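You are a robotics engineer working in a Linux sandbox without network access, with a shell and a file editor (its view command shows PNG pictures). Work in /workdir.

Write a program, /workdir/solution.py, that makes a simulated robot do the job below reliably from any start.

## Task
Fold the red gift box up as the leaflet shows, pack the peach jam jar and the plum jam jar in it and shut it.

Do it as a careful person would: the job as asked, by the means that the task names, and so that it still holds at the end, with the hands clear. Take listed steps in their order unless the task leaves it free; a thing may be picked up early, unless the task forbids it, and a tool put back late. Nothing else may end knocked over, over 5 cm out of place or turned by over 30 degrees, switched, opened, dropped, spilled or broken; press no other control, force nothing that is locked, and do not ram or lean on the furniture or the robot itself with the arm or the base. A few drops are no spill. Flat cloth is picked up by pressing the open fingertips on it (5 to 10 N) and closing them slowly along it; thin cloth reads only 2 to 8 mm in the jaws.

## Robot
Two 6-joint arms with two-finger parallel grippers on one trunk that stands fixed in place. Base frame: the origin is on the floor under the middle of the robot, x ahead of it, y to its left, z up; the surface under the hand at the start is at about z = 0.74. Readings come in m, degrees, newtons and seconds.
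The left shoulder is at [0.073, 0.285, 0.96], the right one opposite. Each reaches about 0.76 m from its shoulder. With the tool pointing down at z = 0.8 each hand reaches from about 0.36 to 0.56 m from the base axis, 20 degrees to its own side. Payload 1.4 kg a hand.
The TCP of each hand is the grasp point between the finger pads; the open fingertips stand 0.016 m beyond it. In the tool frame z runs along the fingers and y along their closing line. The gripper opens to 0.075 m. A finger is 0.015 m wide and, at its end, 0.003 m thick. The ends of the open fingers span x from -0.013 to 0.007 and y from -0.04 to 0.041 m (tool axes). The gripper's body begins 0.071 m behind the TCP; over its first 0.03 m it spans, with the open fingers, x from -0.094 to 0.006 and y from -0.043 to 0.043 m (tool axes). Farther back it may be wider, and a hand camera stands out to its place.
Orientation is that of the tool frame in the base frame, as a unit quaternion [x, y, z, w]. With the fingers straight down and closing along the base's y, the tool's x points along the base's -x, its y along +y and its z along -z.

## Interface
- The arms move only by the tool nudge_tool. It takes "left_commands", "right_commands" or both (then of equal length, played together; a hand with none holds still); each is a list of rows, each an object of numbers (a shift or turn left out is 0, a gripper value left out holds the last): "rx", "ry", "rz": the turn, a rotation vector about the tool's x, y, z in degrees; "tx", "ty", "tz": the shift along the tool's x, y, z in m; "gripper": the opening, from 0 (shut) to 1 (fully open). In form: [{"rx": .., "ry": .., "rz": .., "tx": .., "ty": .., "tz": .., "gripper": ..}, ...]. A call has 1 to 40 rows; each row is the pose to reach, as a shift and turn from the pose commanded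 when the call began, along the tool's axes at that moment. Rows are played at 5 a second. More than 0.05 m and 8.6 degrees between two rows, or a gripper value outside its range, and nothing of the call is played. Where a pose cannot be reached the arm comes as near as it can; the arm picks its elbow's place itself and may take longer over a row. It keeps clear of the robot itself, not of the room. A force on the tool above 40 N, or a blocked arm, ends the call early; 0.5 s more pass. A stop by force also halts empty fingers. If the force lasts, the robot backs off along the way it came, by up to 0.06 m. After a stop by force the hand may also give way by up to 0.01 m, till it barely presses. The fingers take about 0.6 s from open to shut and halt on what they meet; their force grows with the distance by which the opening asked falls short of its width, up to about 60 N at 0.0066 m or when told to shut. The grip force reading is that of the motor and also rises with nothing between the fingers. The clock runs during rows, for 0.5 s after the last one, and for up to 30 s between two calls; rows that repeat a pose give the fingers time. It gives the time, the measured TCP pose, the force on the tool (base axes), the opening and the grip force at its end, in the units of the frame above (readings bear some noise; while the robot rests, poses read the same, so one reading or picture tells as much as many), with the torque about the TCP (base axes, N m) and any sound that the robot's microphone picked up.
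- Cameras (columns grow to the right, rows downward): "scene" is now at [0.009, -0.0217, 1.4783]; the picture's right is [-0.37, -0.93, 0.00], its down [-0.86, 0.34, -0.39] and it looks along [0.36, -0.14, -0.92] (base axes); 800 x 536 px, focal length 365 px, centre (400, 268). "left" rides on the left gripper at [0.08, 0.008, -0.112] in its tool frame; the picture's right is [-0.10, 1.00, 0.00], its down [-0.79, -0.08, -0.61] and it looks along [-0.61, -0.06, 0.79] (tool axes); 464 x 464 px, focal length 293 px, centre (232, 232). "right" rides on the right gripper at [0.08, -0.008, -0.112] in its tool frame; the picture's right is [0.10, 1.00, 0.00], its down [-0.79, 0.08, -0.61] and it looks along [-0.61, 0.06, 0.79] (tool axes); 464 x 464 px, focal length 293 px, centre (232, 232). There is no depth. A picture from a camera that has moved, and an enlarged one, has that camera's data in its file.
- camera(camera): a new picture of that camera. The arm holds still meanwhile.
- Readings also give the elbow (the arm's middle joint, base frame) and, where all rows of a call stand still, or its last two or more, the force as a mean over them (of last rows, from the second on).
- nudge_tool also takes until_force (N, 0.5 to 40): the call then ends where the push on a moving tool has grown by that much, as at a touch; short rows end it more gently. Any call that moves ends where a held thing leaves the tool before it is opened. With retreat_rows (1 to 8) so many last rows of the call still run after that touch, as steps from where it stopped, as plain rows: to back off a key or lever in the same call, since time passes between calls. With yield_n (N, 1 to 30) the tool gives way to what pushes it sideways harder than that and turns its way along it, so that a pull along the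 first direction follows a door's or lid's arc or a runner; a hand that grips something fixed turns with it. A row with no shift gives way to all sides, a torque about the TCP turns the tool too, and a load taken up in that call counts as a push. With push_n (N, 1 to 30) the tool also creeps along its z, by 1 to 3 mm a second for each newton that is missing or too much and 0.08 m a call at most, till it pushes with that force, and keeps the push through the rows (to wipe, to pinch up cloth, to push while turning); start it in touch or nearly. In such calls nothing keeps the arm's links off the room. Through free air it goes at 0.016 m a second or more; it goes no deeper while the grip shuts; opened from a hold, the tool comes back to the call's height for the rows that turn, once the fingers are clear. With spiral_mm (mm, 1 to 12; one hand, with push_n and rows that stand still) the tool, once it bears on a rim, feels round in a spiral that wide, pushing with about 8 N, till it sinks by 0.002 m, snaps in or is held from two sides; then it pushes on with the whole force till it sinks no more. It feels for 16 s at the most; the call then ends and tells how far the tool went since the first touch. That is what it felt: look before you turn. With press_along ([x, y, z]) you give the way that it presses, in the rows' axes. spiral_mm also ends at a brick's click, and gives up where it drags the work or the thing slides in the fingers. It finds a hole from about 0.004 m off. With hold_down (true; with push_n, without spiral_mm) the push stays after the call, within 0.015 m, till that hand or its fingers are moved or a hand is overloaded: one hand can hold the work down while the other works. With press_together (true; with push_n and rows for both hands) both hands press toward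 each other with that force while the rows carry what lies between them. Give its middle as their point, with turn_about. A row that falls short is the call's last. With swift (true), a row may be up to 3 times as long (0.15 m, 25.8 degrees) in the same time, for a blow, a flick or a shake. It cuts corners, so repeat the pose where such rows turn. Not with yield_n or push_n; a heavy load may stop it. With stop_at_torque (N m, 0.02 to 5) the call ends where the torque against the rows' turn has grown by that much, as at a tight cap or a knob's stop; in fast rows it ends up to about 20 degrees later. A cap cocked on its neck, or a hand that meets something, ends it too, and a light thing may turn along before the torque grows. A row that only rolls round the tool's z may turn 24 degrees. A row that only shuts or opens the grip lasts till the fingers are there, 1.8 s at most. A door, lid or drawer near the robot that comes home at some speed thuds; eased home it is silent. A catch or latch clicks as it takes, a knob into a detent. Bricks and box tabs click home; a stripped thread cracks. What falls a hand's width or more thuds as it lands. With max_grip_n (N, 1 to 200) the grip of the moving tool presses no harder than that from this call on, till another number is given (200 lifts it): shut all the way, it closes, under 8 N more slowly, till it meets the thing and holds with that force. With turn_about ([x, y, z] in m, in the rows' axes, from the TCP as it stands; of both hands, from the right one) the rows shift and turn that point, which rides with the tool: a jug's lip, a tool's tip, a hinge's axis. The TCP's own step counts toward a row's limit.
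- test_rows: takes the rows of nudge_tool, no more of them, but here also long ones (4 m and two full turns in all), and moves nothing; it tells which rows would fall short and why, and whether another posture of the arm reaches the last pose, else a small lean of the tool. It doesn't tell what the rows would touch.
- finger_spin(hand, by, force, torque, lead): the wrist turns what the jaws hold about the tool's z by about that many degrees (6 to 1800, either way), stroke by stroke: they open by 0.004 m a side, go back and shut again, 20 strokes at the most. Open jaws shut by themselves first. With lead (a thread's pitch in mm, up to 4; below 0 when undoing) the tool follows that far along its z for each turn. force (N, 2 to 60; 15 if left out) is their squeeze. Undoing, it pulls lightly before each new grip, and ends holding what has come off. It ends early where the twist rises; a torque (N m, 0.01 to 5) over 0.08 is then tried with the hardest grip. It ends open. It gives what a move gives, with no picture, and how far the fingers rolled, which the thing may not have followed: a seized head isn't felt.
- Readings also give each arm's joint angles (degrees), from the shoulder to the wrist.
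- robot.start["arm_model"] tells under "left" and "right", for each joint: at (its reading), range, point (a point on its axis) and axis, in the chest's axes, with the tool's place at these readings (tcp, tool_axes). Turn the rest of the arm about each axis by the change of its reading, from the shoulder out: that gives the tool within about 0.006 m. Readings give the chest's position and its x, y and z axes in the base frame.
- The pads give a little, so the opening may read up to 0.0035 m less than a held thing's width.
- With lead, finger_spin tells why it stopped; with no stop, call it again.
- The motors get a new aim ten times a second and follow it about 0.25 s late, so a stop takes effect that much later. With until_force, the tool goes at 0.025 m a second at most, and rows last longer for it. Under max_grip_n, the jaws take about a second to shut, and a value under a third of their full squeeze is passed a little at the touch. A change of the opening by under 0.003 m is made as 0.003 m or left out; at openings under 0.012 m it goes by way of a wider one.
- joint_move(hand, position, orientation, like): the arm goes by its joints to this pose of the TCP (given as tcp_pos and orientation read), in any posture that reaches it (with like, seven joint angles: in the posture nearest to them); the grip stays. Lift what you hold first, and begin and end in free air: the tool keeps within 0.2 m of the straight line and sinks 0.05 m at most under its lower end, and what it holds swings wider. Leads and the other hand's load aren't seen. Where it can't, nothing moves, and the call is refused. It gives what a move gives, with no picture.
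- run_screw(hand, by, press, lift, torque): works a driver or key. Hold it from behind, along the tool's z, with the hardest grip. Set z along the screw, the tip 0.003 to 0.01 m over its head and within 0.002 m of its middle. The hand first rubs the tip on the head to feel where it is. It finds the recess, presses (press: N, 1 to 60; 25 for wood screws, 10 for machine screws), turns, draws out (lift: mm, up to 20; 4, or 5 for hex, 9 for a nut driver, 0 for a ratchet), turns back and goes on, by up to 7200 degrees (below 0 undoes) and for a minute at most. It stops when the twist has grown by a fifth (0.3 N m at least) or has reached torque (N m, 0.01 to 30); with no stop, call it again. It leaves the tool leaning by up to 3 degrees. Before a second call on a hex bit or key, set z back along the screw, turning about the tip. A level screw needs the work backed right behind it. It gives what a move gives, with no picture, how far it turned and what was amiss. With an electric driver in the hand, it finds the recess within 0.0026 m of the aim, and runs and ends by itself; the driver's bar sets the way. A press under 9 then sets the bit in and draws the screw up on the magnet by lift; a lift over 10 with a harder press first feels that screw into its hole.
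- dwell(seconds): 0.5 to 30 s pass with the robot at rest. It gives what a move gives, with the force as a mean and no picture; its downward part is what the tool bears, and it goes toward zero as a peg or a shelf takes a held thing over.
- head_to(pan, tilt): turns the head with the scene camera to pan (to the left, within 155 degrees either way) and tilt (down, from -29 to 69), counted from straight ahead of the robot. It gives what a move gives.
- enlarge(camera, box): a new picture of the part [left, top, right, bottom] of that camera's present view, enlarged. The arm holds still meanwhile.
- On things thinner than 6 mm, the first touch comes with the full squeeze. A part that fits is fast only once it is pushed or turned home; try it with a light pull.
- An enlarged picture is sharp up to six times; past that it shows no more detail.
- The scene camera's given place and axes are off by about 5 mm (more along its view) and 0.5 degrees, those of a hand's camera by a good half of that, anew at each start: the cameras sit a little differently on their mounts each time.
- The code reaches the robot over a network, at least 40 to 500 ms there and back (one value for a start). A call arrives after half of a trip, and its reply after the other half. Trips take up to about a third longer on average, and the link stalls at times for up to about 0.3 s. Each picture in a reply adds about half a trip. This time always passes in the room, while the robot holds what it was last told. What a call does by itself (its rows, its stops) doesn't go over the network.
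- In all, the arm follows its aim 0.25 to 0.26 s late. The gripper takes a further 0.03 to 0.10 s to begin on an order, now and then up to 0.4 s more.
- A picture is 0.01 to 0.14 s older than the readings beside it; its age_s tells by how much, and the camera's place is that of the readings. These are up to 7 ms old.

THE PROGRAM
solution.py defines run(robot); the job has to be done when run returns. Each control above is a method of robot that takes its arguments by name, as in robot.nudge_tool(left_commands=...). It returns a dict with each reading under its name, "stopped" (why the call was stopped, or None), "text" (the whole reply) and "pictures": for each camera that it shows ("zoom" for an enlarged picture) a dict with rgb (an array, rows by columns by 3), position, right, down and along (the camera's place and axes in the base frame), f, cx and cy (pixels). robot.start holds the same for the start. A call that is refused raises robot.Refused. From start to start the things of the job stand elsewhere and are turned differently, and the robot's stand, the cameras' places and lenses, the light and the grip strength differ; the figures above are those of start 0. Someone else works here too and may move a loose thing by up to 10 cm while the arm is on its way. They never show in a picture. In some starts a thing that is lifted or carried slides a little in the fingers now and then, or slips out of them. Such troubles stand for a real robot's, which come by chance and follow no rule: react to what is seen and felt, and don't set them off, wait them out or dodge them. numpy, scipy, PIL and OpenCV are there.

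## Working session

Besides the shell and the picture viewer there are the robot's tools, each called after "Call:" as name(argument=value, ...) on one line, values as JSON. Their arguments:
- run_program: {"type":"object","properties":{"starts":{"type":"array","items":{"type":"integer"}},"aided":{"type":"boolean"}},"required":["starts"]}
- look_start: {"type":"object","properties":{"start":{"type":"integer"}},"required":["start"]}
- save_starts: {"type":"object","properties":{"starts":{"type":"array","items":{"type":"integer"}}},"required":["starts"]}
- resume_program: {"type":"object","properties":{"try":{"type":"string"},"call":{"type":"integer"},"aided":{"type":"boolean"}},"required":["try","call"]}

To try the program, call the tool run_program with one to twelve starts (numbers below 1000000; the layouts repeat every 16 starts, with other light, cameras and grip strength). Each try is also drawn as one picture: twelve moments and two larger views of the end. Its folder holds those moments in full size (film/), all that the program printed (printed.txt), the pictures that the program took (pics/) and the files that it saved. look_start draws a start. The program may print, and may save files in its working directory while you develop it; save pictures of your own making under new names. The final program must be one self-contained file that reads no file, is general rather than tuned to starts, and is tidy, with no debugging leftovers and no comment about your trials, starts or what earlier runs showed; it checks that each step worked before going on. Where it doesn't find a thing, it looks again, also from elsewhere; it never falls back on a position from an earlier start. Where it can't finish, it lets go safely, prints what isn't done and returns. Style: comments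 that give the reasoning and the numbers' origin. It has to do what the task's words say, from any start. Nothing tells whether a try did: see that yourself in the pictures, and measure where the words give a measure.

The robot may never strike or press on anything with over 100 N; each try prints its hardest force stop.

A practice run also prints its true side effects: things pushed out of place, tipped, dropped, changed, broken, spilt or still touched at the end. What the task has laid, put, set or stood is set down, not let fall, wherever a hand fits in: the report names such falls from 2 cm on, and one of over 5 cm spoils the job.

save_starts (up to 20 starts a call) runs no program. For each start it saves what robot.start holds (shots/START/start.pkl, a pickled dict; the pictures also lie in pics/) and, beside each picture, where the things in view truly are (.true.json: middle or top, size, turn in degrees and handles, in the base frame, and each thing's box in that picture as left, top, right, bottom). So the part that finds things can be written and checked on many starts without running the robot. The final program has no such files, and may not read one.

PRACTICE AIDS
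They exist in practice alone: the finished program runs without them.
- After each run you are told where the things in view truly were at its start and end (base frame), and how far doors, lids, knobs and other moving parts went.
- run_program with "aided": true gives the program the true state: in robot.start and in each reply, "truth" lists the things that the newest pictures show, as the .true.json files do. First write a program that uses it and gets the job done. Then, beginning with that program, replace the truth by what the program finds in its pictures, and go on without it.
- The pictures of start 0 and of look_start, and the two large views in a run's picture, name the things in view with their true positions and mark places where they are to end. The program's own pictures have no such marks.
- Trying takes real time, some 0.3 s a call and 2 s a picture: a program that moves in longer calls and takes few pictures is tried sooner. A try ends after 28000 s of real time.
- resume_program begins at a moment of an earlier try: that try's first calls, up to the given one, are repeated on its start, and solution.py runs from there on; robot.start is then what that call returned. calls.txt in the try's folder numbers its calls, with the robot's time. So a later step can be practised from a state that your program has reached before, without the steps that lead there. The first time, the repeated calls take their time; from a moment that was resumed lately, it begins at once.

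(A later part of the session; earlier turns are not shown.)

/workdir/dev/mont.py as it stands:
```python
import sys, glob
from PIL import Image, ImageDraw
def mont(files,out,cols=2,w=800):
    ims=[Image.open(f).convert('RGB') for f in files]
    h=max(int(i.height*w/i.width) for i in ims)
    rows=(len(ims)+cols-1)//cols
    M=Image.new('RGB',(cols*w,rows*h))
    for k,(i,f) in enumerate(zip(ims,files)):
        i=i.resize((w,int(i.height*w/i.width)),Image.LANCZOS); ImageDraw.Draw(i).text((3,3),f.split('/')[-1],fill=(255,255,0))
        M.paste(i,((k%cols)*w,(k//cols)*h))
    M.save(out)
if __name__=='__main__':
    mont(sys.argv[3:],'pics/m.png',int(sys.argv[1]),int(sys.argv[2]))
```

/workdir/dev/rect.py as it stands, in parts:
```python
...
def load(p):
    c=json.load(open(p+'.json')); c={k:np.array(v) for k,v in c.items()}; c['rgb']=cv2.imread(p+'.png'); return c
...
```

```bash
cd /workdir; ls; ls dev; ls runs | tail -5; cat dev/lib2.py
```

```text
dev
pics
runs
shots
solution.py
start0
cal.py
dry.py
e1.py
e10.py
e11.py
e2.py
e3.py
e4.py
e5.py
e6.py
e7.py
e8.py
e9.py
geo.py
kin.py
lib0.py
lib1.py
lib2.py
model.py
mont.py
pnp.pkl
pnp.py
rect.py
rect2.py
top.py
v.sh
016_start2
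017_start2
018_start2
019_start2
020_start2
import numpy as np, pickle, time
from scipy.spatial.transform import Rotation as Rot
np.set_printoptions(precision=1, suppress=True, linewidth=200)
X,Y,Z=np.eye(3)
def turn(axis,deg):
    a=np.asarray(axis,float); c,s=np.cos(np.radians(deg)),np.sin(np.radians(deg))
    return c*np.eye(3)+s*np.array([[0,-a[2],a[1]],[a[2],0,-a[0]],[-a[1],a[0],0]])+(1-c)*np.outer(a,a)
def unit(v): v=np.array(v,float); return v/np.linalg.norm(v)
def logR(R): return np.degrees(Rot.from_matrix(R).as_rotvec())
def expR(w): return Rot.from_rotvec(np.radians(w)).as_matrix()
def sind(a): return np.sin(np.radians(a))
def cosd(a): return np.cos(np.radians(a))
def frame(z,x=None,y=None):
    z=unit(z)
    if x is not None: x=unit(x-z*(z@x)); y=np.cross(z,x)
    else: y=unit(y-z*(z@y)); x=np.cross(y,z)
    return np.c_[x,y,z]
DOWN=np.diag([-1.,1,-1]); TIP=16.
SIDE={'left':-1,'right':1}
FLANGE=np.array([[0,0,1.],[0,1,0],[-1,0,0]]); WRIST_TO_TIP=np.array([44,0,166.4+TIP])
LO=np.array([-148,-88,2,-88,2,-118.]); HI=np.array([173,118,175,88,178,118.])
KP=np.array([80,80,80,10,10,10.])
def chain(hand,q):
    s=SIDE[hand]; P=[];A=[]; p=np.array([60,-300*s,960.]); R=np.eye(3)
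    for a,(ax,q0,nxt) in zip(q,((s*Z,0,(20,0,0)),(Y,0,(0,0,264)),(Y,-90,(245,0,60)),(Y,0,(73.9,0,0)),(-s*Z,-90,(0,0,0)),(s*X,0,(0,0,0)))):
        P.append(p); A.append(R@ax); R=R@turn(ax,a+q0); p=p+R@nxt
    R=R@FLANGE
    return p+R@WRIST_TO_TIP,R,np.array(P),np.array(A)
def ik(hand,p,R):
    s=SIDE[hand]; W=p-R@WRIST_TO_TIP-np.array([60,-300*s,960.])
    az=np.arctan2(W[1],W[0]); c,n=np.cos(az),np.sin(az)
    M=np.array([[c,n,0],[-n,c,0],[0,0,1]])@R@FLANGE.T
    psi=np.arcsin(np.clip(M[1,0],-1,1)); phi=np.arctan2(-M[2,0],M[0,0]); rho=np.arctan2(-M[1,2],M[1,1])
    r=np.hypot(W[0],W[1])-20-73.9*np.cos(phi); h=W[2]+73.9*np.sin(phi); d=np.hypot(r,h)
    a,b=264,np.hypot(245,60)
    if d>a+b-2: return None
    q2=np.pi/2-np.arctan2(h,r)-np.arccos(np.clip((a*a+d*d-b*b)/(2*a*d),-1,1))
    q4=np.pi-np.arccos(np.clip((a*a+b*b-d*d)/(2*a*b),-1,1))+np.arctan2(60,245)
    return np.degrees([s*az,q2,q4,phi-q2-q4+np.pi/2,np.pi/2-s*psi,s*rho])
def margin(hand,p,R):
    q=ik(hand,p,R)
    return -99 if q is None else min((q-LO).min(),(HI-q).min())
def weight_torque(p,R,P,A):
    com=np.array([(P[1]+P[2])/2,(P[2]+P[3])/2,(P[3]+P[4])/2,P[4],P[4]+R[:,2]*60]); m=np.array([1.2,.9,.4,.35,.7])
    return np.array([np.cross((m[max(j-1,0):,None]*(com[max(j-1,0):]-P[j])).sum(0),-9.81*Z)@A[j] for j in range(6)])/1000
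HAND=np.array([(0,0,-8,8),(-12,0,-28,20),(-25,0,-52,34),(-69,24,-84,30),(-69,-24,-84,30),(-19,24,-84,30),(-19,-24,-84,30),(-44,0,-115,34),(-44,0,-145,38),(10,0,-128,12),(45,0,-132,12),(90,0,-135,24)])
def balls(hand,w):
    p,R,P,A=chain(hand,ik(hand,w.p,w.R)); f=np.linspace(0,1,6)[:,None]
    c=np.vstack([p+HAND[:,:3]@R.T,P[4],P[3]+(P[2]-P[3])*f,P[2]+(P[1]-P[2])*f[1:]])
    return c,np.r_[HAND[:,3],52,52,48,45,45,55,65,55,45,45,45,45]
def clearance(l,r):
    (a,ra),(b,rb)=balls('left',l),balls('right',r)
    return (np.linalg.norm(a[:,None]-b,axis=2)-ra[:,None]-rb).min()
FLEX=np.array([.05,.05,.12,.7,.3,0])
CAL={2:{'right':[-.8,-.35,-.2,1.1,-.29,2.1],'left':[.54,-.6,-.1,-.3,2.03,2.33]},13:{'right':[-.33,-.2,-.7,.75,.75,.58],'left':[.3,-2.3,2,-3.63,-.33,-1.53]}}
LOG=open('log.txt','w')
def log(*a): print(*a,file=LOG); LOG.flush()
REC=[]; DRY=False
class Pose:
    def __init__(s,p,R,g=0,F=(0,0,0)): s.p,s.R,s.g,s.F=np.array(p,float),R,g,np.array(F,float)
    def but(s,dp=0,g=None,F=None): return Pose(s.p+dp,s.R,s.g if g is None else g,s.F if F is None else F)
    def towards(s,o,f): return Pose(s.p+(o.p-s.p)*f,s.R@expR(logR(s.R.T@o.R)*f),s.g+(o.g-s.g)*f,s.F+(o.F-s.F)*f)
class Arm:
    def __init__(s,st,name,cal):
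        s.name=name; s.dq=np.array(cal); s.read(st); s.sync(); s.aim.g=s.width
    def error(s,q,F=np.zeros(3)):
        p,R,P,A=chain(s.name,q); push=(np.cross(A,p-P)@F)/1000
        return s.dq+FLEX*(weight_torque(p,R,P,A)-push),push
    def read(s,st):
        n=s.name; R=Rot.from_quat(st[n+'_orientation']).as_matrix(); p=np.array(st[n+'_tcp_pos'])*1000+R[:,2]*TIP
        s.raw=(p,R); s.q=ik(n,p,R); s.F=np.array(st[n+'_wrist_force']); s.M=np.array(st[n+'_wrist_torque']); s.width=st[n+'_grip_width']*1000
        s.p,s.R=chain(n,s.q+s.error(s.q,s.aim.F if hasattr(s,'aim') else np.zeros(3))[0])[:2]
    def sync(s):
        s.cmd=s.raw; s.aim=Pose(s.p,s.R,s.aim.g if hasattr(s,'aim') else 0)
    def command(s,w):
        q=ik(s.name,w.p,w.R)
        if q is None: raise RuntimeError(f'out of reach {s.name} {w.p}')
        e,push=s.error(q,w.F); q=q-e+np.degrees(push/KP)
        return chain(s.name,q)[:2]
    def rows(s,wps,step,deg):
        out=[]; a=s.aim; c=s.cmd
        for w in wps:
            c1=s.command(w); n=int(max(1,np.ceil(np.linalg.norm(c1[0]-c[0])/step),np.ceil(np.linalg.norm(logR(c[1].T@c1[1]))/deg)))
            for i in range(1,n+1): m=a.towards(w,i/n); out.append((m,s.command(m)))
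            a,c=w,c1
        return out
    def enc(s,rows):
        o=[]; p0,R0=s.cmd
        for w,(p,R) in rows:
            t=R0.T@(p-R[:,2]*TIP-p0+R0[:,2]*TIP)/1000; r=logR(R0.T@R)
            o.append(dict(zip(('tx','ty','tz','rx','ry','rz','gripper'),map(float,(*t,*r,np.clip(w.g/75,0,1))))))
        return o
    def swing(s,w,frm=None):
        a=frm or s.aim; q0=ik(s.name,a.p,a.R); q1=ik(s.name,w.p,w.R); n=int(np.abs(q1-q0).max()/4)+1
        return [Pose(*chain(s.name,q0+(q1-q0)*i/n)[:2],w.g) for i in range(1,n+1)]
PARK={'left':Pose([270,470,955],turn(Z,20)@DOWN),'right':Pose([270,-470,955],turn(Z,-20)@DOWN)}
SHORT={'right front ear':'fearR','left front ear':'fearL','right back ear':'bearR','left back ear':'bearL','front wall':'front','back wall':'back','lid':'lid','tuck flap':'tuck','tuck':'tuck',
  'right outer wall':'outerR','left outer wall':'outerL','right wall top':'topR','left wall top':'topL','right inner wall':'innerR','left inner wall':'innerL','right lid wing':'wingR','left lid wing':'wingL'}
class Bot:
    def __init__(s,robot,start=2):
        s.r=robot; s.a={n:Arm(robot.start,n,CAL[start][n]) for n in ('left','right')}; s.last=robot.start; s.T={}; s.ang={}; s.up(robot.start)
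        s.scene=robot.start['pictures'].get('scene')
    def up(s,r):
        s.fresh=set()
        for t in r.get('truth',[]):
            k=t['name'].replace('red gift box ',''); s.T[k]=t
            if 'now' in t: k=SHORT.get(k,k); s.ang[k]=t['now']; s.fresh.add(k)
    def box(s):
        b=s.T['red gift box']; h=s.T.get('back wall'); s.Rb=turn(Z,b['yaw']); s.cb=np.array(b['centre'])*1000; s.cb[2]=740
        s.U,s.V=s.Rb[:,0],s.Rb[:,1]; s.cb[:2]+=0
    def B(s,u,v,z): return s.cb+s.Rb@np.array([u,v,z])
    def move(s,step=20,deg=6,left=None,right=None,**kw):
        R={n:s.a[n].rows(w,step,deg) for n,w in (('left',left),('right',right)) if w}
        N=max(len(v) for v in R.values())
        for n in R:
            k=min(R[n],key=lambda x:margin(n,*x[1]))
            if margin(n,*k[1])<(5 if DRY else 1): log('MARGIN',n,ik(n,*k[1]),s.Rb.T@(k[0].p-s.cb))
        gap=min(clearance(*[R[n][min(i,len(R[n])-1)][0] if n in R else s.a[n].aim for n in ('left','right')]) for i in range(N))
        if gap<20: log('CLEARANCE',gap)
        if gap<0 and not DRY: raise RuntimeError('arms would meet')
        if DRY:
            for n in R: a=s.a[n]; a.aim,a.cmd=R[n][-1]; a.p,a.R=a.aim.p.copy(),a.aim.R
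            return s.last
        for n in R: R[n]+=[R[n][-1]]*(N-len(R[n]))
        for i in range(0,N,40):
            r=s.r.nudge_tool(**{n+'_commands':s.a[n].enc(v[i:i+40]) for n,v in R.items()},**kw)
            s.last=r; s.up(r)
            for n,v in R.items(): s.a[n].aim,s.a[n].cmd=v[i:i+40][-1]
            for n,a in s.a.items(): a.read(r)
            for n in R: a=s.a[n]; REC.append((n,ik(n,*a.cmd),a.q,a.F,a.M,a.aim.F))
            extra=[l for l in r['text'].split('\n') if not l.startswith(('left_','right_','chest','head','t:','left joints','right joints','stops so far'))]
            if extra: log('  TEXT',extra)
            if 'out of reach' in r['text']: raise RuntimeError('fell short')
            if r['stopped']:
                if not kw: raise RuntimeError('stopped')
                for n in R: s.a[n].sync()
                break
        return r
    def go(s,n,w,**k): return s.move(**{n:w},**k)
    def angles(s): return ' '.join(f'{k}={s.ang[k]:.0f}' for k in sorted(s.fresh) if abs(s.ang[k])>.6)
    def show(s,n,tag=''):
        if DRY: return log(tag,n,ik(n,*s.a[n].cmd))
        a=s.a[n]; b=s.T['red gift box']; L=s.Rb.T
        log(tag,n[0],'t%.0f'%s.last['t'],'tip',L@(a.p-s.cb),'err',L@(a.p-a.aim.p),'F',L@a.F,'w%.0f'%a.width,'|',s.angles(),'| box',(L@(np.array(b['centre'])*1000-s.cb))[:2].round(0),b['yaw'],b['tilt'])
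    def look(s,cam='scene'):
        r=s.r.camera(camera=cam); s.up(r)
        if cam=='scene': s.scene=r['pictures']['scene']
        return r['pictures'][cam]
    def zoom(s,P,half):
        c=s.scene; d=np.array(P)/1000-c['position']; z=d@c['along']
        x=d@c['right']/z*c['f']+c['cx']; y=d@c['down']/z*c['f']+c['cy']; h=half/1000/z*c['f']
        r=s.r.enlarge(camera='scene',box=[int(max(0,x-h*1.49)),int(max(0,y-h)),int(min(800,x+h*1.49)),int(min(536,y+h))]); s.up(r)
        return r['pictures']['zoom']
    def park(s,*names):
        names=names or ('left','right')
        s.move(**{n:s.a[n].swing(PARK[n]) for n in names},step=45,deg=8)
    def resync(s,n):
        a=s.a[n]; p,R=a.cmd
        if DRY: return
        q=ik(n,p,R); r=s.r.joint_move(hand=n,position=((p-R[:,2]*TIP)/1000).tolist(),orientation=Rot.from_matrix(R).as_quat().tolist(),like=[*q[:2],0,*q[2:]])
        s.last=r; a.read(r); log('resync',n,a.p-a.aim.p,r['t'])
    def begin(s):
        s.park(); s.resync('left'); s.resync('right'); s.r.head_to(pan=0,tilt=60); s.look(); s.box()
    def reach(s,n,w,high=80):
        a=s.a[n]; up=a.aim.but(Z*max(0,740+high-a.aim.p[2]),F=(0,0,0)); top=w.but(Z*max(0,740+high-w.p[2]))
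        s.go(n,[up,top,w],step=40,deg=8)
    def touch(s,n,w,F=1.5):
        """w: pose with the tip on the surface"""
        a=s.a[n]; s.go(n,[w.but(Z*5)],step=5); s.go(n,[w.but(-Z*2,F=-Z*F)],step=2); s.show(n,'touch')
        return a.p[2]
    def hold(s,n,u,v,R,F=10):
        w=Pose(s.B(u,v,3),R); s.reach(n,w.but(Z*15)); z=s.touch(n,w); w.p=s.a[n].p.copy()
        s.go(n,[w.but(F=-Z*F)],step=6); s.show(n,'hold')
def lift(b,n,H,o,r,x,th0=0,top=45,comp=5,tilt=(0,0),name=None,brace=0,pad=False):
    """edge lift; H hinge point (mid card), o outward, r flap length"""
    ax=np.cross(o,Z); R0=x; a=b.a[n]; m='left' if n=='right' else 'right'; h=b.a[m].aim
    def at(th,d=0,F=(0,0),low=0):
        e=o*cosd(th)+Z*sind(th); nrm=np.cross(ax,e); R=turn(ax,-np.interp(th,(th0,top),tilt))@R0; back=R[:,1]*np.sign(R[:,1]@o)
        return Pose(H+e*(r+d)-nrm*1.5+back*(-37.5 if pad else 3)-R[:,0]*5.5*np.clip(-R0[2,0]*5,-1,1)+np.cross(back,ax)*low,R,75*pad,F[0]*-e+F[1]*nrm)
    def both(ws,k=1,**kw):
        p=a.aim; W=[]
        for w in ws:
            W+=[p.towards(w,(i+1)/k) for i in range(k)]; p=w
        b.move(**{n:W,m:[h.but(F=h.F-o*(w.F@o)*brace) for w in W] if brace else None},step=45,deg=8)
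    if th0<3:
        b.reach(n,at(0,6).but(Z*15),60); b.touch(n,at(0,6)); H=H+Z*(a.p[2]-at(0,6).p[2])
        both([at(0,0,(2,-2)),at(0,0,(comp,-2)),at(0,0,(comp,0))],4); low=0
    else:
        low=min(8,r*sind(th0)-1.5); b.reach(n,at(th0,10,low=low).but(Z*15),60)
        b.go(n,[at(th0,10,low=low)],step=6); both([at(th0,0,(1,0),low),at(th0,0,(comp,0),low)],4)
    b.show(n,'pressed')
    W=[at(th,0,(comp,min(.5,(th-th0)/15)),low) for th in np.arange(th0+3,top+1,3)]
    if name and not DRY:
        for w in W:
            both([w]); th=b.ang[name]
            if np.linalg.norm(a.p-w.p)>22 and th<5: raise RuntimeError('slipped')
            e=o*cosd(th)+Z*sind(th); d=a.p-at(th,0,low=low).p
            log('    th',th,'along %.1f up %.1f'%(d@e,d@np.cross(ax,e)),'Fc %.1f Fs %.1f'%(a.F@e,-a.F@np.cross(ax,e)))
    else: both(W)
    b.show(n,'carried')
    both([at(top,20)],3); b.show(n,'off')
def drag(b,goal,yaw,N=4,half=85,step=8):
    c=b.cb.copy(); goal=np.array([*goal,740.]); d=yaw-b.T['red gift box']['yaw']
    def at(n,f,F=0,z=0):
        s=SIDE[n]; arm=turn(Z,d*(f-.5))@(-Y*s*half); p=c+(goal-c)*f+arm+Z*(3+z)
        v=goal-c+np.cross(Z,arm)*np.radians(d)
        return Pose(p,turn(X,20*s)@DOWN,0,F*(-Z+.35*unit(v)))
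    for n in SIDE: b.reach(n,at(n,0,0,15))
    b.move(**{n:[at(n,0,0,5)] for n in SIDE}); b.move(**{n:[at(n,0,0,0).but(F=-Z*N)] for n in SIDE},step=3)
    b.move(**{n:[at(n,f,N) for f in np.linspace(0,1,8)] for n in SIDE},step=step)
    for n in SIDE: b.show(n,'dragging')
    b.move(**{n:[at(n,1,0).but(F=-Z*N),at(n,1,0,0)] for n in SIDE},step=step)
    for n in SIDE: b.show(n,'dragged')
    b.move(**{n:[at(n,1,0,80)] for n in SIDE})
```

```bash
cd /workdir; cat dev/e10.py; echo ------; cat dev/e11.py; echo -----; cat dev/dry.py
```

```text
def run(robot):
    b=Bot(robot); b.begin(); U,V=b.U,b.V
    n,m,s='left','right',-1
    b.hold(m,0*s,48,turn(V,-18*s)@frame(-Z,x=-V-U*s*1.),18); b.look(); b.box()
    H=b.B(22*s,-56.5,1.5); R=turn(V,8*s)@frame(-Z,x=U*s)
    lift(b,n,H,-V,68,R,comp=8,top=45,name='front',pad=True,tilt=(4,25))
    lift(b,n,H,-V,68,R,th0=b.ang['front'] if not DRY else 10,top=65,comp=5,tilt=(10,20))
    b.go(n,[b.a[n].aim.but(U*s*60-V*30)])
    b.hold(m,-75*s,40,turn(V,-30*s)@frame(-Z,x=-V),14)
    b.look(); b.box(); H=b.B(40*s,-56.5,1.5)
    def at(th,F=0,r=56,gap=0):
        e=-V*cosd(th)+Z*sind(th); nrm=np.cross(-U,e); R=turn(U,np.interp(th,(30,90,130,170),(25,25,15,0)))@turn(V,20*s)@frame(-Z,x=U*s)
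        return Pose(H+e*r-nrm*(1.5+gap+3*abs(nrm@R[:,1])),R,0,nrm*F)
    th0=b.ang['front'] if not DRY else 30
    if th0<12: raise RuntimeError('low')
    b.reach(n,at(th0,0,78,9),90)
    b.go(n,[at(th0,0,62,9)]+[at(th,2,np.interp(th,(30,80),(64,56))) for th in np.arange(th0,91,5)]); b.show(n,'90')
    for th in range(100,171,10):
        b.go(n,[at(th-5,3),at(th,3)]); b.show(n,f'arc {th}')
        if th in(120,150,170): b.zoom(b.B(0,-50,20),130)
    for F in (5,7): b.go(n,[at(170,F)]); b.show(n,f'F {F}')
    b.go(n,[at(th,0) for th in range(160,59,-8)]); b.show(n,'back')
    b.go(n,[b.a[n].aim.but(Z*60)]); b.look(); b.show(n,'rest')
------
def run(robot):
    b=Bot(robot); b.park(); b.resync('left'); b.resync('right'); rng=np.random.default_rng(0); D=[]
    while len(D)<220:
        W={}
        for n,s in SIDE.items():
            az=rng.uniform(0,360); R=turn(X,s*rng.uniform(-5,30))@turn([cosd(az),sind(az),0],rng.uniform(0,30))@turn(Z,s*rng.uniform(-90,90))@DOWN
            W[n]=Pose([rng.uniform(280,500),s*10,rng.uniform(745,830)],R,rng.choice([0,0,75]))
        rows={n:[W[n].but(-Y*s*d) for d in np.r_[220,np.linspace(130,0,34)]] for n,s in SIDE.items()}
        if min(margin(n,w.p,w.R) for n in rows for w in rows[n])<4: continue
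        r=robot.test_rows(**{n+'_commands':b.a[n].enc([(w,(w.p,w.R)) for w in rows[n]]) for n in rows})
        D.append(({n:[(w.p,w.R,w.g) for w in rows[n]] for n in rows},r['text']))
        if len(D)<5: log(r['text'][:700],[round(clearance(l,r)) for l,r in zip(rows['left'],rows['right'])])
    pickle.dump(D,open('col.pkl','wb'))
-----
import sys,pickle,json,os,collections,numpy as np
src=open('/workdir/solution.py').read(); os.chdir('/tmp'); G={}; exec(compile(src,'solution.py','exec'),G); G['DRY']=True
st=pickle.load(open('/workdir/shots/2/start.pkl','rb')); st['truth']=json.load(open('/workdir/shots/2/pics/000_scene.true.json'))['things']
if len(sys.argv)>1:
    x,y,a=map(float,sys.argv[1:4]); st['truth'][0].update(centre=[x/1000,y/1000,.741],yaw=a)
class R:
    start=st
    def __getattr__(s,k): return lambda **kw: dict(st,truth=[],pictures=collections.defaultdict(lambda:st['pictures']['scene']))
G['run'](R()); print(open('/tmp/log.txt').read())
```

View /workdir/start0/pics/000_scene.png

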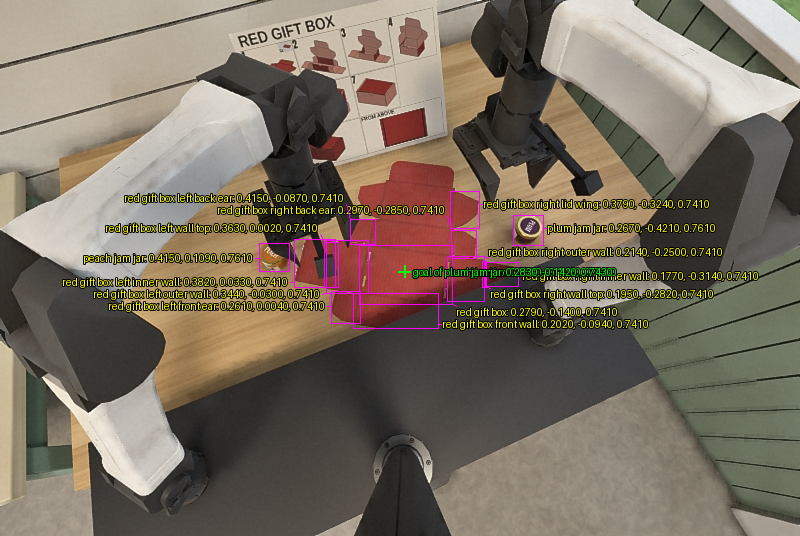

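```bash
cd /workdir; cat dev/model.py; ls pics | head -50; python3 -c "
import json
d=json.load(open('shots/2/pics/000_scene.true.json'))
for t in d['things']: print(json.dumps(t)[:420])
"
```

```text
import numpy as np, cv2
from scipy.spatial.transform import Rotation as Rot
X,Y,Z=np.eye(3)
def turn(axis,deg): return Rot.from_rotvec(np.radians(deg)*np.asarray(axis,float)).as_matrix()
CARD=3.0
def mirrored(half): return half+[(-u,v) for u,v in half[::-1]]
def panel_table():
    ear=[(90,59.5),(138,59.5),(142,63.5),(142,106.5),(117.3,120.7),(90,122.3)]
    P=[('floor',None,(0,0),X,mirrored([(93.3,-56.5),(93.3,56.5)])),
       ('front','floor',(0,-56.5),-X,mirrored([(90,-56.5),(90,-124.4),(11,-124.4),(9.3,-119),(5.5,-115),(0.1,-113.3)])),
       ('back','floor',(0,56.5),X,mirrored([(90,56.5),(90,124.6)])),
       ('lid','back',(0,124.6),X,mirrored([(82.3,124.6),(82.3,234.3)])),
       ('tuck','lid',(0,234.3),X,mirrored([(77.2,234.3),(77.2,275),(75.9,282.4),(70.8,290),(63.9,294.8),(55.8,296.5)]))]
    for s,t in ((1,'R'),(-1,'L')):
        m=lambda pts,k=1:[(s*u,k*v) for u,v in pts]
        P+=[('fear'+t,'front',(90*s,0),-s*Y,m(ear,-1)),('bear'+t,'back',(90*s,0),-s*Y,m(ear)),
            ('outer'+t,'floor',(93.3*s,0),-s*Y,m([(93.3,-58.3),(161.3,-58.3),(161.3,58.3),(93.3,58.3)])),
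            ('top'+t,'outer'+t,(161.3*s,0),-s*Y,m([(161.3,-54),(168.1,-53.7),(168.1,53.7),(161.3,54)])),
            ('inner'+t,'top'+t,(168.1*s,0),-s*Y,m([(168.1,-53.7),(233.6,-50.6),(233.6,50.6),(168.1,53.7)])),
            ('wing'+t,'lid',(82*s,0),-s*Y,m([(82,127.2),(91,128.3),(100,131.5),(108.5,136.8),(121,147),(131.5,160),(140.6,173.2),(140.6,207.2),(82,228)]))]
    return P
PANELS=panel_table(); NAMES=[p[0] for p in PANELS]; IDX={n:i for i,n in enumerate(NAMES)}; NP=len(PANELS)
PARENT=[IDX.get(p[1]) for p in PANELS]
HINGE=np.array([(*p[2],CARD/2) for p in PANELS]); AXIS=np.array([p[3] for p in PANELS])
CARRIES=np.eye(NP,dtype=bool)
for i in range(1,NP): CARRIES[:,i]|=CARRIES[:,PARENT[i]]
SLOTS=[[(s*84.2,k*18),(s*88.6,k*18),(s*88.6,k*41),(s*84.2,k*41)] for s in (1,-1) for k in (1,-1)]
MAP0=np.array([250,140]); MAPS=2
def panel_map():
    M=np.full((450*MAPS,500*MAPS),255,np.uint8)
    for i,p in enumerate(PANELS): cv2.fillPoly(M,[np.round((np.array(p[4])+MAP0)*MAPS*8).astype(np.int32)],i,shift=3)
    return M
MAP=panel_map()
def which_panel(uv):
    ij=np.clip(np.round((uv+MAP0)*MAPS),0,[MAP.shape[1]-1,MAP.shape[0]-1]).astype(int)
    return MAP[ij[...,1],ij[...,0]]
def edge_samples(step=4):
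    S=[]
    for i,poly,hole in [(i,p[4],False) for i,p in enumerate(PANELS)]+[(0,s,True) for s in SLOTS]:
        poly=np.array(poly,float); nxt=np.roll(poly,-1,0)
        ccw=np.sign(np.sum(poly[:,0]*nxt[:,1]-poly[:,1]*nxt[:,0]))*(-1 if hole else 1)
        for a,b in zip(poly,nxt):
            L=np.linalg.norm(b-a)
            if L<4: continue
            t=(b-a)/L; n=ccw*np.array([t[1],-t[0]]); k=max(1,int(L/step))
            for f in (np.arange(k)+.5)/k:
                q=a+(b-a)*f; other=which_panel(q+n*.8)
                joined=not hole and other!=255 and other!=i and (PARENT[other]==i or PARENT[i]==other)
                S.append((i,*q,*t,*n,max(i,other) if joined else 0))
    S=np.array(S); z=np.zeros(len(S))
    return S[:,0].astype(int),np.c_[S[:,1:3],z+CARD/2],np.c_[S[:,3:5],z],np.c_[S[:,5:7],z],S[:,7].astype(int)
E_PANEL,E_POINT,E_ALONG,E_OUT,E_FOLD=edge_samples()
def frames(pose,ang):
    """pose=(x,y,yaw); returns R,t taking flat blank coordinates to the base frame"""
    R=np.zeros((NP,3,3)); t=np.zeros((NP,3)); R[0]=turn(Z,pose[2]); t[0]=(pose[0],pose[1],pose[3] if len(pose)>3 else 740)
    r=Rot.from_rotvec(AXIS*np.radians(ang)[:,None]).as_matrix()
    for i in range(1,NP):
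        j=PARENT[i]; R[i]=R[j]@r[i]; t[i]=t[j]+R[j]@(HINGE[i]-r[i]@HINGE[i])
    return R,t
def hits(R,t,eye,P):
    """for each panel and each ray eye->P: fraction of the ray at which it is hit, inf if not"""
    e=np.einsum('kji,kj->ki',R,eye-t); d=np.einsum('kji,nj->kni',R,P-eye)
    face=np.where(e[:,2]>CARD/2,CARD,0)
    with np.errstate(all='ignore'): f=(face-e[:,2])[:,None]/d[...,2]
    f=np.nan_to_num(f,nan=-1,posinf=-1,neginf=-1)
    uv=e[:,None,:2]+f[...,None]*d[...,:2]
    return np.where((which_panel(uv)==np.arange(NP)[:,None])&(f>0),f,np.inf)
class View:
    def __init__(s,pic):
        s.rgb=np.ascontiguousarray(pic['rgb']); s.f,s.c=pic['f'],np.array([pic['cx'],pic['cy']])-.5
        s.eye=np.array(pic['position'])*1000; s.R=Rot.from_matrix(np.c_[pic['right'],pic['down'],pic['along']]).as_matrix()
        g=cv2.GaussianBlur(s.rgb.astype('f4'),(0,0),.6)
        s.red=(g[...,0]-g[...,1])/(g[...,0]+g[...,1]+12); s.h,s.w=s.red.shape; s.g=g
    def project(s,P):
        q=(P-s.eye)@s.R; z=np.maximum(q[...,2:],1e-3)
        return q[...,:2]/z*s.f+s.c,q[...,2]
    def ray(s,px): return np.concatenate([(px-s.c)/s.f,np.ones(px.shape[:-1]+(1,))],-1)@s.R.T
    def sample(s,img,px): return cv2.remap(img,px[...,0].astype('f4'),px[...,1].astype('f4'),cv2.INTER_LINEAR,borderMode=cv2.BORDER_REPLICATE)
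def visible_edges(v,R,t):
    Rn=R[E_PANEL]; mid=np.einsum('nij,nj->ni',Rn,E_POINT)+t[E_PANEL]; nrm=Rn[:,:,2]
    out=np.einsum('nij,nj->ni',Rn,E_OUT); along=np.einsum('nij,nj->ni',Rn,E_ALONG)
    to=v.eye-mid; to/=np.linalg.norm(to,axis=1)[:,None]; facing=(to*nrm).sum(1)
    P=mid+nrm*np.sign(facing)[:,None]*CARD/2
    px,z=v.project(P); d=v.project(P+along)[0]-px; n=np.c_[d[:,1],-d[:,0]]/np.maximum(np.linalg.norm(d,axis=1),1e-9)[:,None]
    n*=np.sign(((v.project(P+out)[0]-px)*n).sum(1))[:,None]
    ok=(z>40)&(px>3).all(1)&(px[:,0]<v.w-4)&(px[:,1]<v.h-4)&(np.abs(facing)>.12)
    i=np.flatnonzero(ok)
    ok[i]=hits(R,t,v.eye,(P-out*1.)[i]).min(0)>1-2/z[i]
    i=np.flatnonzero(ok)
    bare=np.isinf(hits(R,t,v.eye,v.eye+v.ray(px[i]+n[i]*3)*z[i,None]).min(0))
    strip=((to*out).sum(1)*CARD*v.f/z>1.5)&(E_FOLD==0)
    ok[i]=bare|strip[i]
    return np.flatnonzero(ok),P[ok],px[ok],n[ok],z[ok]
def find_edges(v,px,n,reach):
    k=np.arange(-reach-2,reach+3); line=px[:,None]+n[:,None]*k[:,None]
    p=v.sample(v.red,line); drop=p[:,:-2]-p[:,2:]
    good=(drop[:,1:-1]>=drop[:,:-2])&(drop[:,1:-1]>drop[:,2:])&(drop[:,1:-1]>.07)&(p[:,:-4]>.27)
    out=v.sample(v.g,line)[:,4:]; 
    cost=np.where(good,np.abs(k[2:-2]),np.inf); j=cost.argmin(1); r=np.arange(len(j))
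    a,b,c=drop[r,j],drop[r,j+1],drop[r,j+2]
    return k[j+2]+np.clip(.5*(a-c)/np.minimum(a-2*b+c,-1e-6),-.5,.5),np.isfinite(cost[r,j])
def gradient(v,P,px,n,z):
    """px of edge motion along n per mm of point motion"""
    return (np.c_[n*v.f,-((px-v.c)*n).sum(1)]/z[:,None])@v.R.T
def draw(v,R,t,scale=1):
    im=cv2.resize(v.rgb,None,fx=scale,fy=scale,interpolation=cv2.INTER_CUBIC); i,P,px,n,z=visible_edges(v,R,t)
    d,ok=find_edges(v,px,n,3)
    for p,o in zip(px,ok): cv2.circle(im,tuple(np.round(((p+.5)*scale-.5)*16).astype(int).tolist()),16,(0,255,0) if o else (0,120,255),-1,shift=4)
    return im[...,::-1]
m.png
m0.png
m1.png
m2.png
m3.png
rect.png
{"name": "red gift box", "centre": [0.408, -0.059, 0.741], "size": [0.186, 0.113, 0.003], "yaw": -94.0, "tilt": 0, "foot_top_z": [0.74, 0.743], "box": [328, 228, 410, 283]}
{"name": "peach jam jar", "centre": [0.488, 0.273, 0.761], "size": [0.054, 0.054, 0.042], "yaw": -65.0, "tilt": 0, "foot_top_z": [0.74, 0.782], "box": [212, 244, 242, 271]}
{"name": "red gift box inside", "top": [0.412, -0.059, 0.743], "size": [0.142, 0.086], "yaw": -94.0}
{"name": "plum jam jar", "centre": [0.243, -0.339, 0.761], "size": [0.054, 0.054, 0.042], "yaw": -74.0, "tilt": 0, "foot_top_z": [0.74, 0.782], "box": [486, 264, 513, 291]}
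{"name": "red gift box right front ear", "centre": [0.312, -0.168, 0.741], "handles": [[0.314, -0.187, 0.741]], "moves": "turns", "axis": [-1.0, 0.06, 0.0], "pivot": [0.311, -0.143, 0.741], "now": -0.0, "shut_open": [90.0, 0.0], "box": [409, 263, 434, 290]}
{"name": "red gift box right wall top", "centre": [0.397, -0.223, 0.741], "moves": "turns", "axis": [-1.0, 0.06, 0.0], "pivot": [0.398, -0.22, 0.741], "now": 0.0, "shut_open": [90.0, 0.0], "box": [424, 223, 438, 259]}
{"name": "red gift box right inner wall", "centre": [0.395, -0.26, 0.741], "handles": [[0.393, -0.286, 0.741]], "moves": "turns", "axis": [-1.0, 0.06, 0.0], "pivot": [0.397, -0.226, 0.741], "now": 0.0, "shut_open": [90.0, 0.0], "box": [427, 219, 463, 259]}
{"name": "red gift box right outer wall", "centre": [0.4, -0.186, 0.741], "moves": "turns", "axis": [-1.0, 0.06, 0.0], "pivot": [0.402, -0.152, 0.741], "now": -0.0, "shut_open": [90.0, 0.0], "box": [399, 223, 436, 266]}
{"name": "red gift box right back ear", "centre": [0.489, -0.179, 0.741], "handles": [[0.484, -0.198, 0.741]], "moves": "turns", "axis": [-1.0, 0.06, 0.0], "pivot": [0.493, -0.154, 0.741], "now": 0.0, "shut_open": [90.0, 0.0], "box": [392, 207, 416, 228]}
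{"name": "red gift box front wall", "centre": [0.318, -0.053, 0.741], "moves": "turns", "axis": [0.06, 1.0, 0.0], "pivot": [0.351, -0.055, 0.741], "now": 0.0, "shut_open": [90.0, 0.0], "box": [336, 266, 416, 308]}
{"name": "red gift box back wall", "centre": [0.498, -0.064, 0.741], "moves": "turns", "axis": [-0.06, -1.0, 0.0], "pivot": [0.464, -0.062, 0.741], "now": -0.0, "shut_open": [90.0, 0.0], "box": [326, 207, 398, 242]}
{"name": "red gift box right lid wing", "centre": [0.58, -0.177, 0.741], "handles": [[0.589, -0.203, 0.741]], "moves": "turns", "axis": [-1.0, 0.06, 0.0], "pivot": [0.58, -0.152, 0.741], "now": 0.0, "shut_open": [90.0, 0.0], "box": [381, 179, 406, 208]}
{"name": "red gift box left front ear", "centre": [0.326, 0.062, 0.741], "handles": [[0.331, 0.081, 0.741]], "moves": "turns", "axis": [1.0, -0.06, 0.0], "pivot": [0.322, 0.037, 0.741], "now": -0.0, "shut_open": [90.0, 0.0], "box": [315, 283, 341, 309]}
{"name": "red gift box lid", "centre": [0.587, -0.07, 0.741], "moves": "turns", "axis": [-0.06, -1.0, 0.0], "pivot": [0.532, -0.066, 0.741], "now": -0.0, "shut_open": [90.0, 0.0], "box": [322, 177, 389, 220]}
{"name": "red gift box left outer wall", "centre": [0.416, 0.069, 0.741], "moves": "turns", "axis": [1.0, -0.06, 0.0], "pivot": [0.414, 0.035, 0.741], "now": -0.0, "shut_open": [90.0, 0.0], "box": [301, 243, 335, 289]}
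{"name": "red gift box left back ear", "centre": [0.504, 0.051, 0.741], "handles": [[0.501, 0.07, 0.741]], "moves": "turns", "axis": [1.0, -0.06, 0.0], "pivot": [0.504, 0.025, 0.741], "now": 0.0, "shut_open": [90.0, 0.0], "box": [307, 221, 329, 246]}
```

```bash
cd /workdir; ls runs; ls runs/001*/pics runs/002*/pics 2>/dev/null | head -40; ls runs/020_start2; cat runs/020_start2/log.txt | cut -c1-900
```

```text
002_start1
003_start2
004_start2
005_start2
006_start2
007_start2
008_start2
009_start10
009_start13
009_start2
010_start2
011_start2
012_start2
013_start2
014_start2
015_start2
016_start2
017_start2
018_start2
019_start2
020_start2
runs/002_start1/pics:
000_left.json
000_left.png
000_right.json
000_right.png
000_scene.json
000_scene.png
001_zoom.json
001_zoom.png
002_zoom.json
002_zoom.png
003_zoom.json
003_zoom.png
004_zoom.json
004_zoom.png
005_zoom.json
005_zoom.png
006_zoom.json
006_zoom.png
007_zoom.json
007_zoom.png
calls.txt
col.pkl
film
film.png
log.txt
pics
printed.txt
solution.py
resync left [0.2 0.3 0.8] 4.0
resync right [ 0.4 -0.1  0.4] 4.8
every row is in reach [296, 122, 114, 107, 100, 93, 85, 78, 71, 65, 58, 51, 44, 37, 29, 21, 14, 6, -1, -8, -15, -22, -28, -33, -38, -40, -39, -36, -36, -36, -37, -40, -45, -46, -49]
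every row is in reach [318, 141, 133, 125, 118, 110, 102, 95, 87, 80, 72, 65, 58, 50, 43, 36, 29, 22, 16, 9, 1, -7, -14, -22, -29, -36, -43, -48, -50, -48, -49, -51, -50, -50, -55]
left hand would fall short: row 28 (row 28: the arm would meet the other arm; short by 0.004 m and 0.0 degrees; another posture of the arm reaches the last pose) [306, 129, 122, 114, 106, 99, 91, 84, 76, 69, 62, 55, 47, 40, 33, 27, 20, 14, 8, 2, -2, -7, -10, -12, -13, -17, -23, -29, -33, -36, -36, -34, -34, -41, -46]
every row is in reach [229, 62, 56, 50, 44, 38, 33, 29, 25, 22, 19, 17, 17, 17, 16, 13, 10, 8, 1, -6, -12, -18, -23, -26, -28, -35, -42, -46, -47, -42, -36, -33, -36, -36, -33]
```

```bash
cd /workdir; python3 dev/mont.py 2 700 runs/002_start1/pics/001_zoom.png runs/002_start1/pics/002_zoom.png runs/002_start1/pics/003_zoom.png runs/002_start1/pics/004_zoom.png
```

```text
(no output)
```

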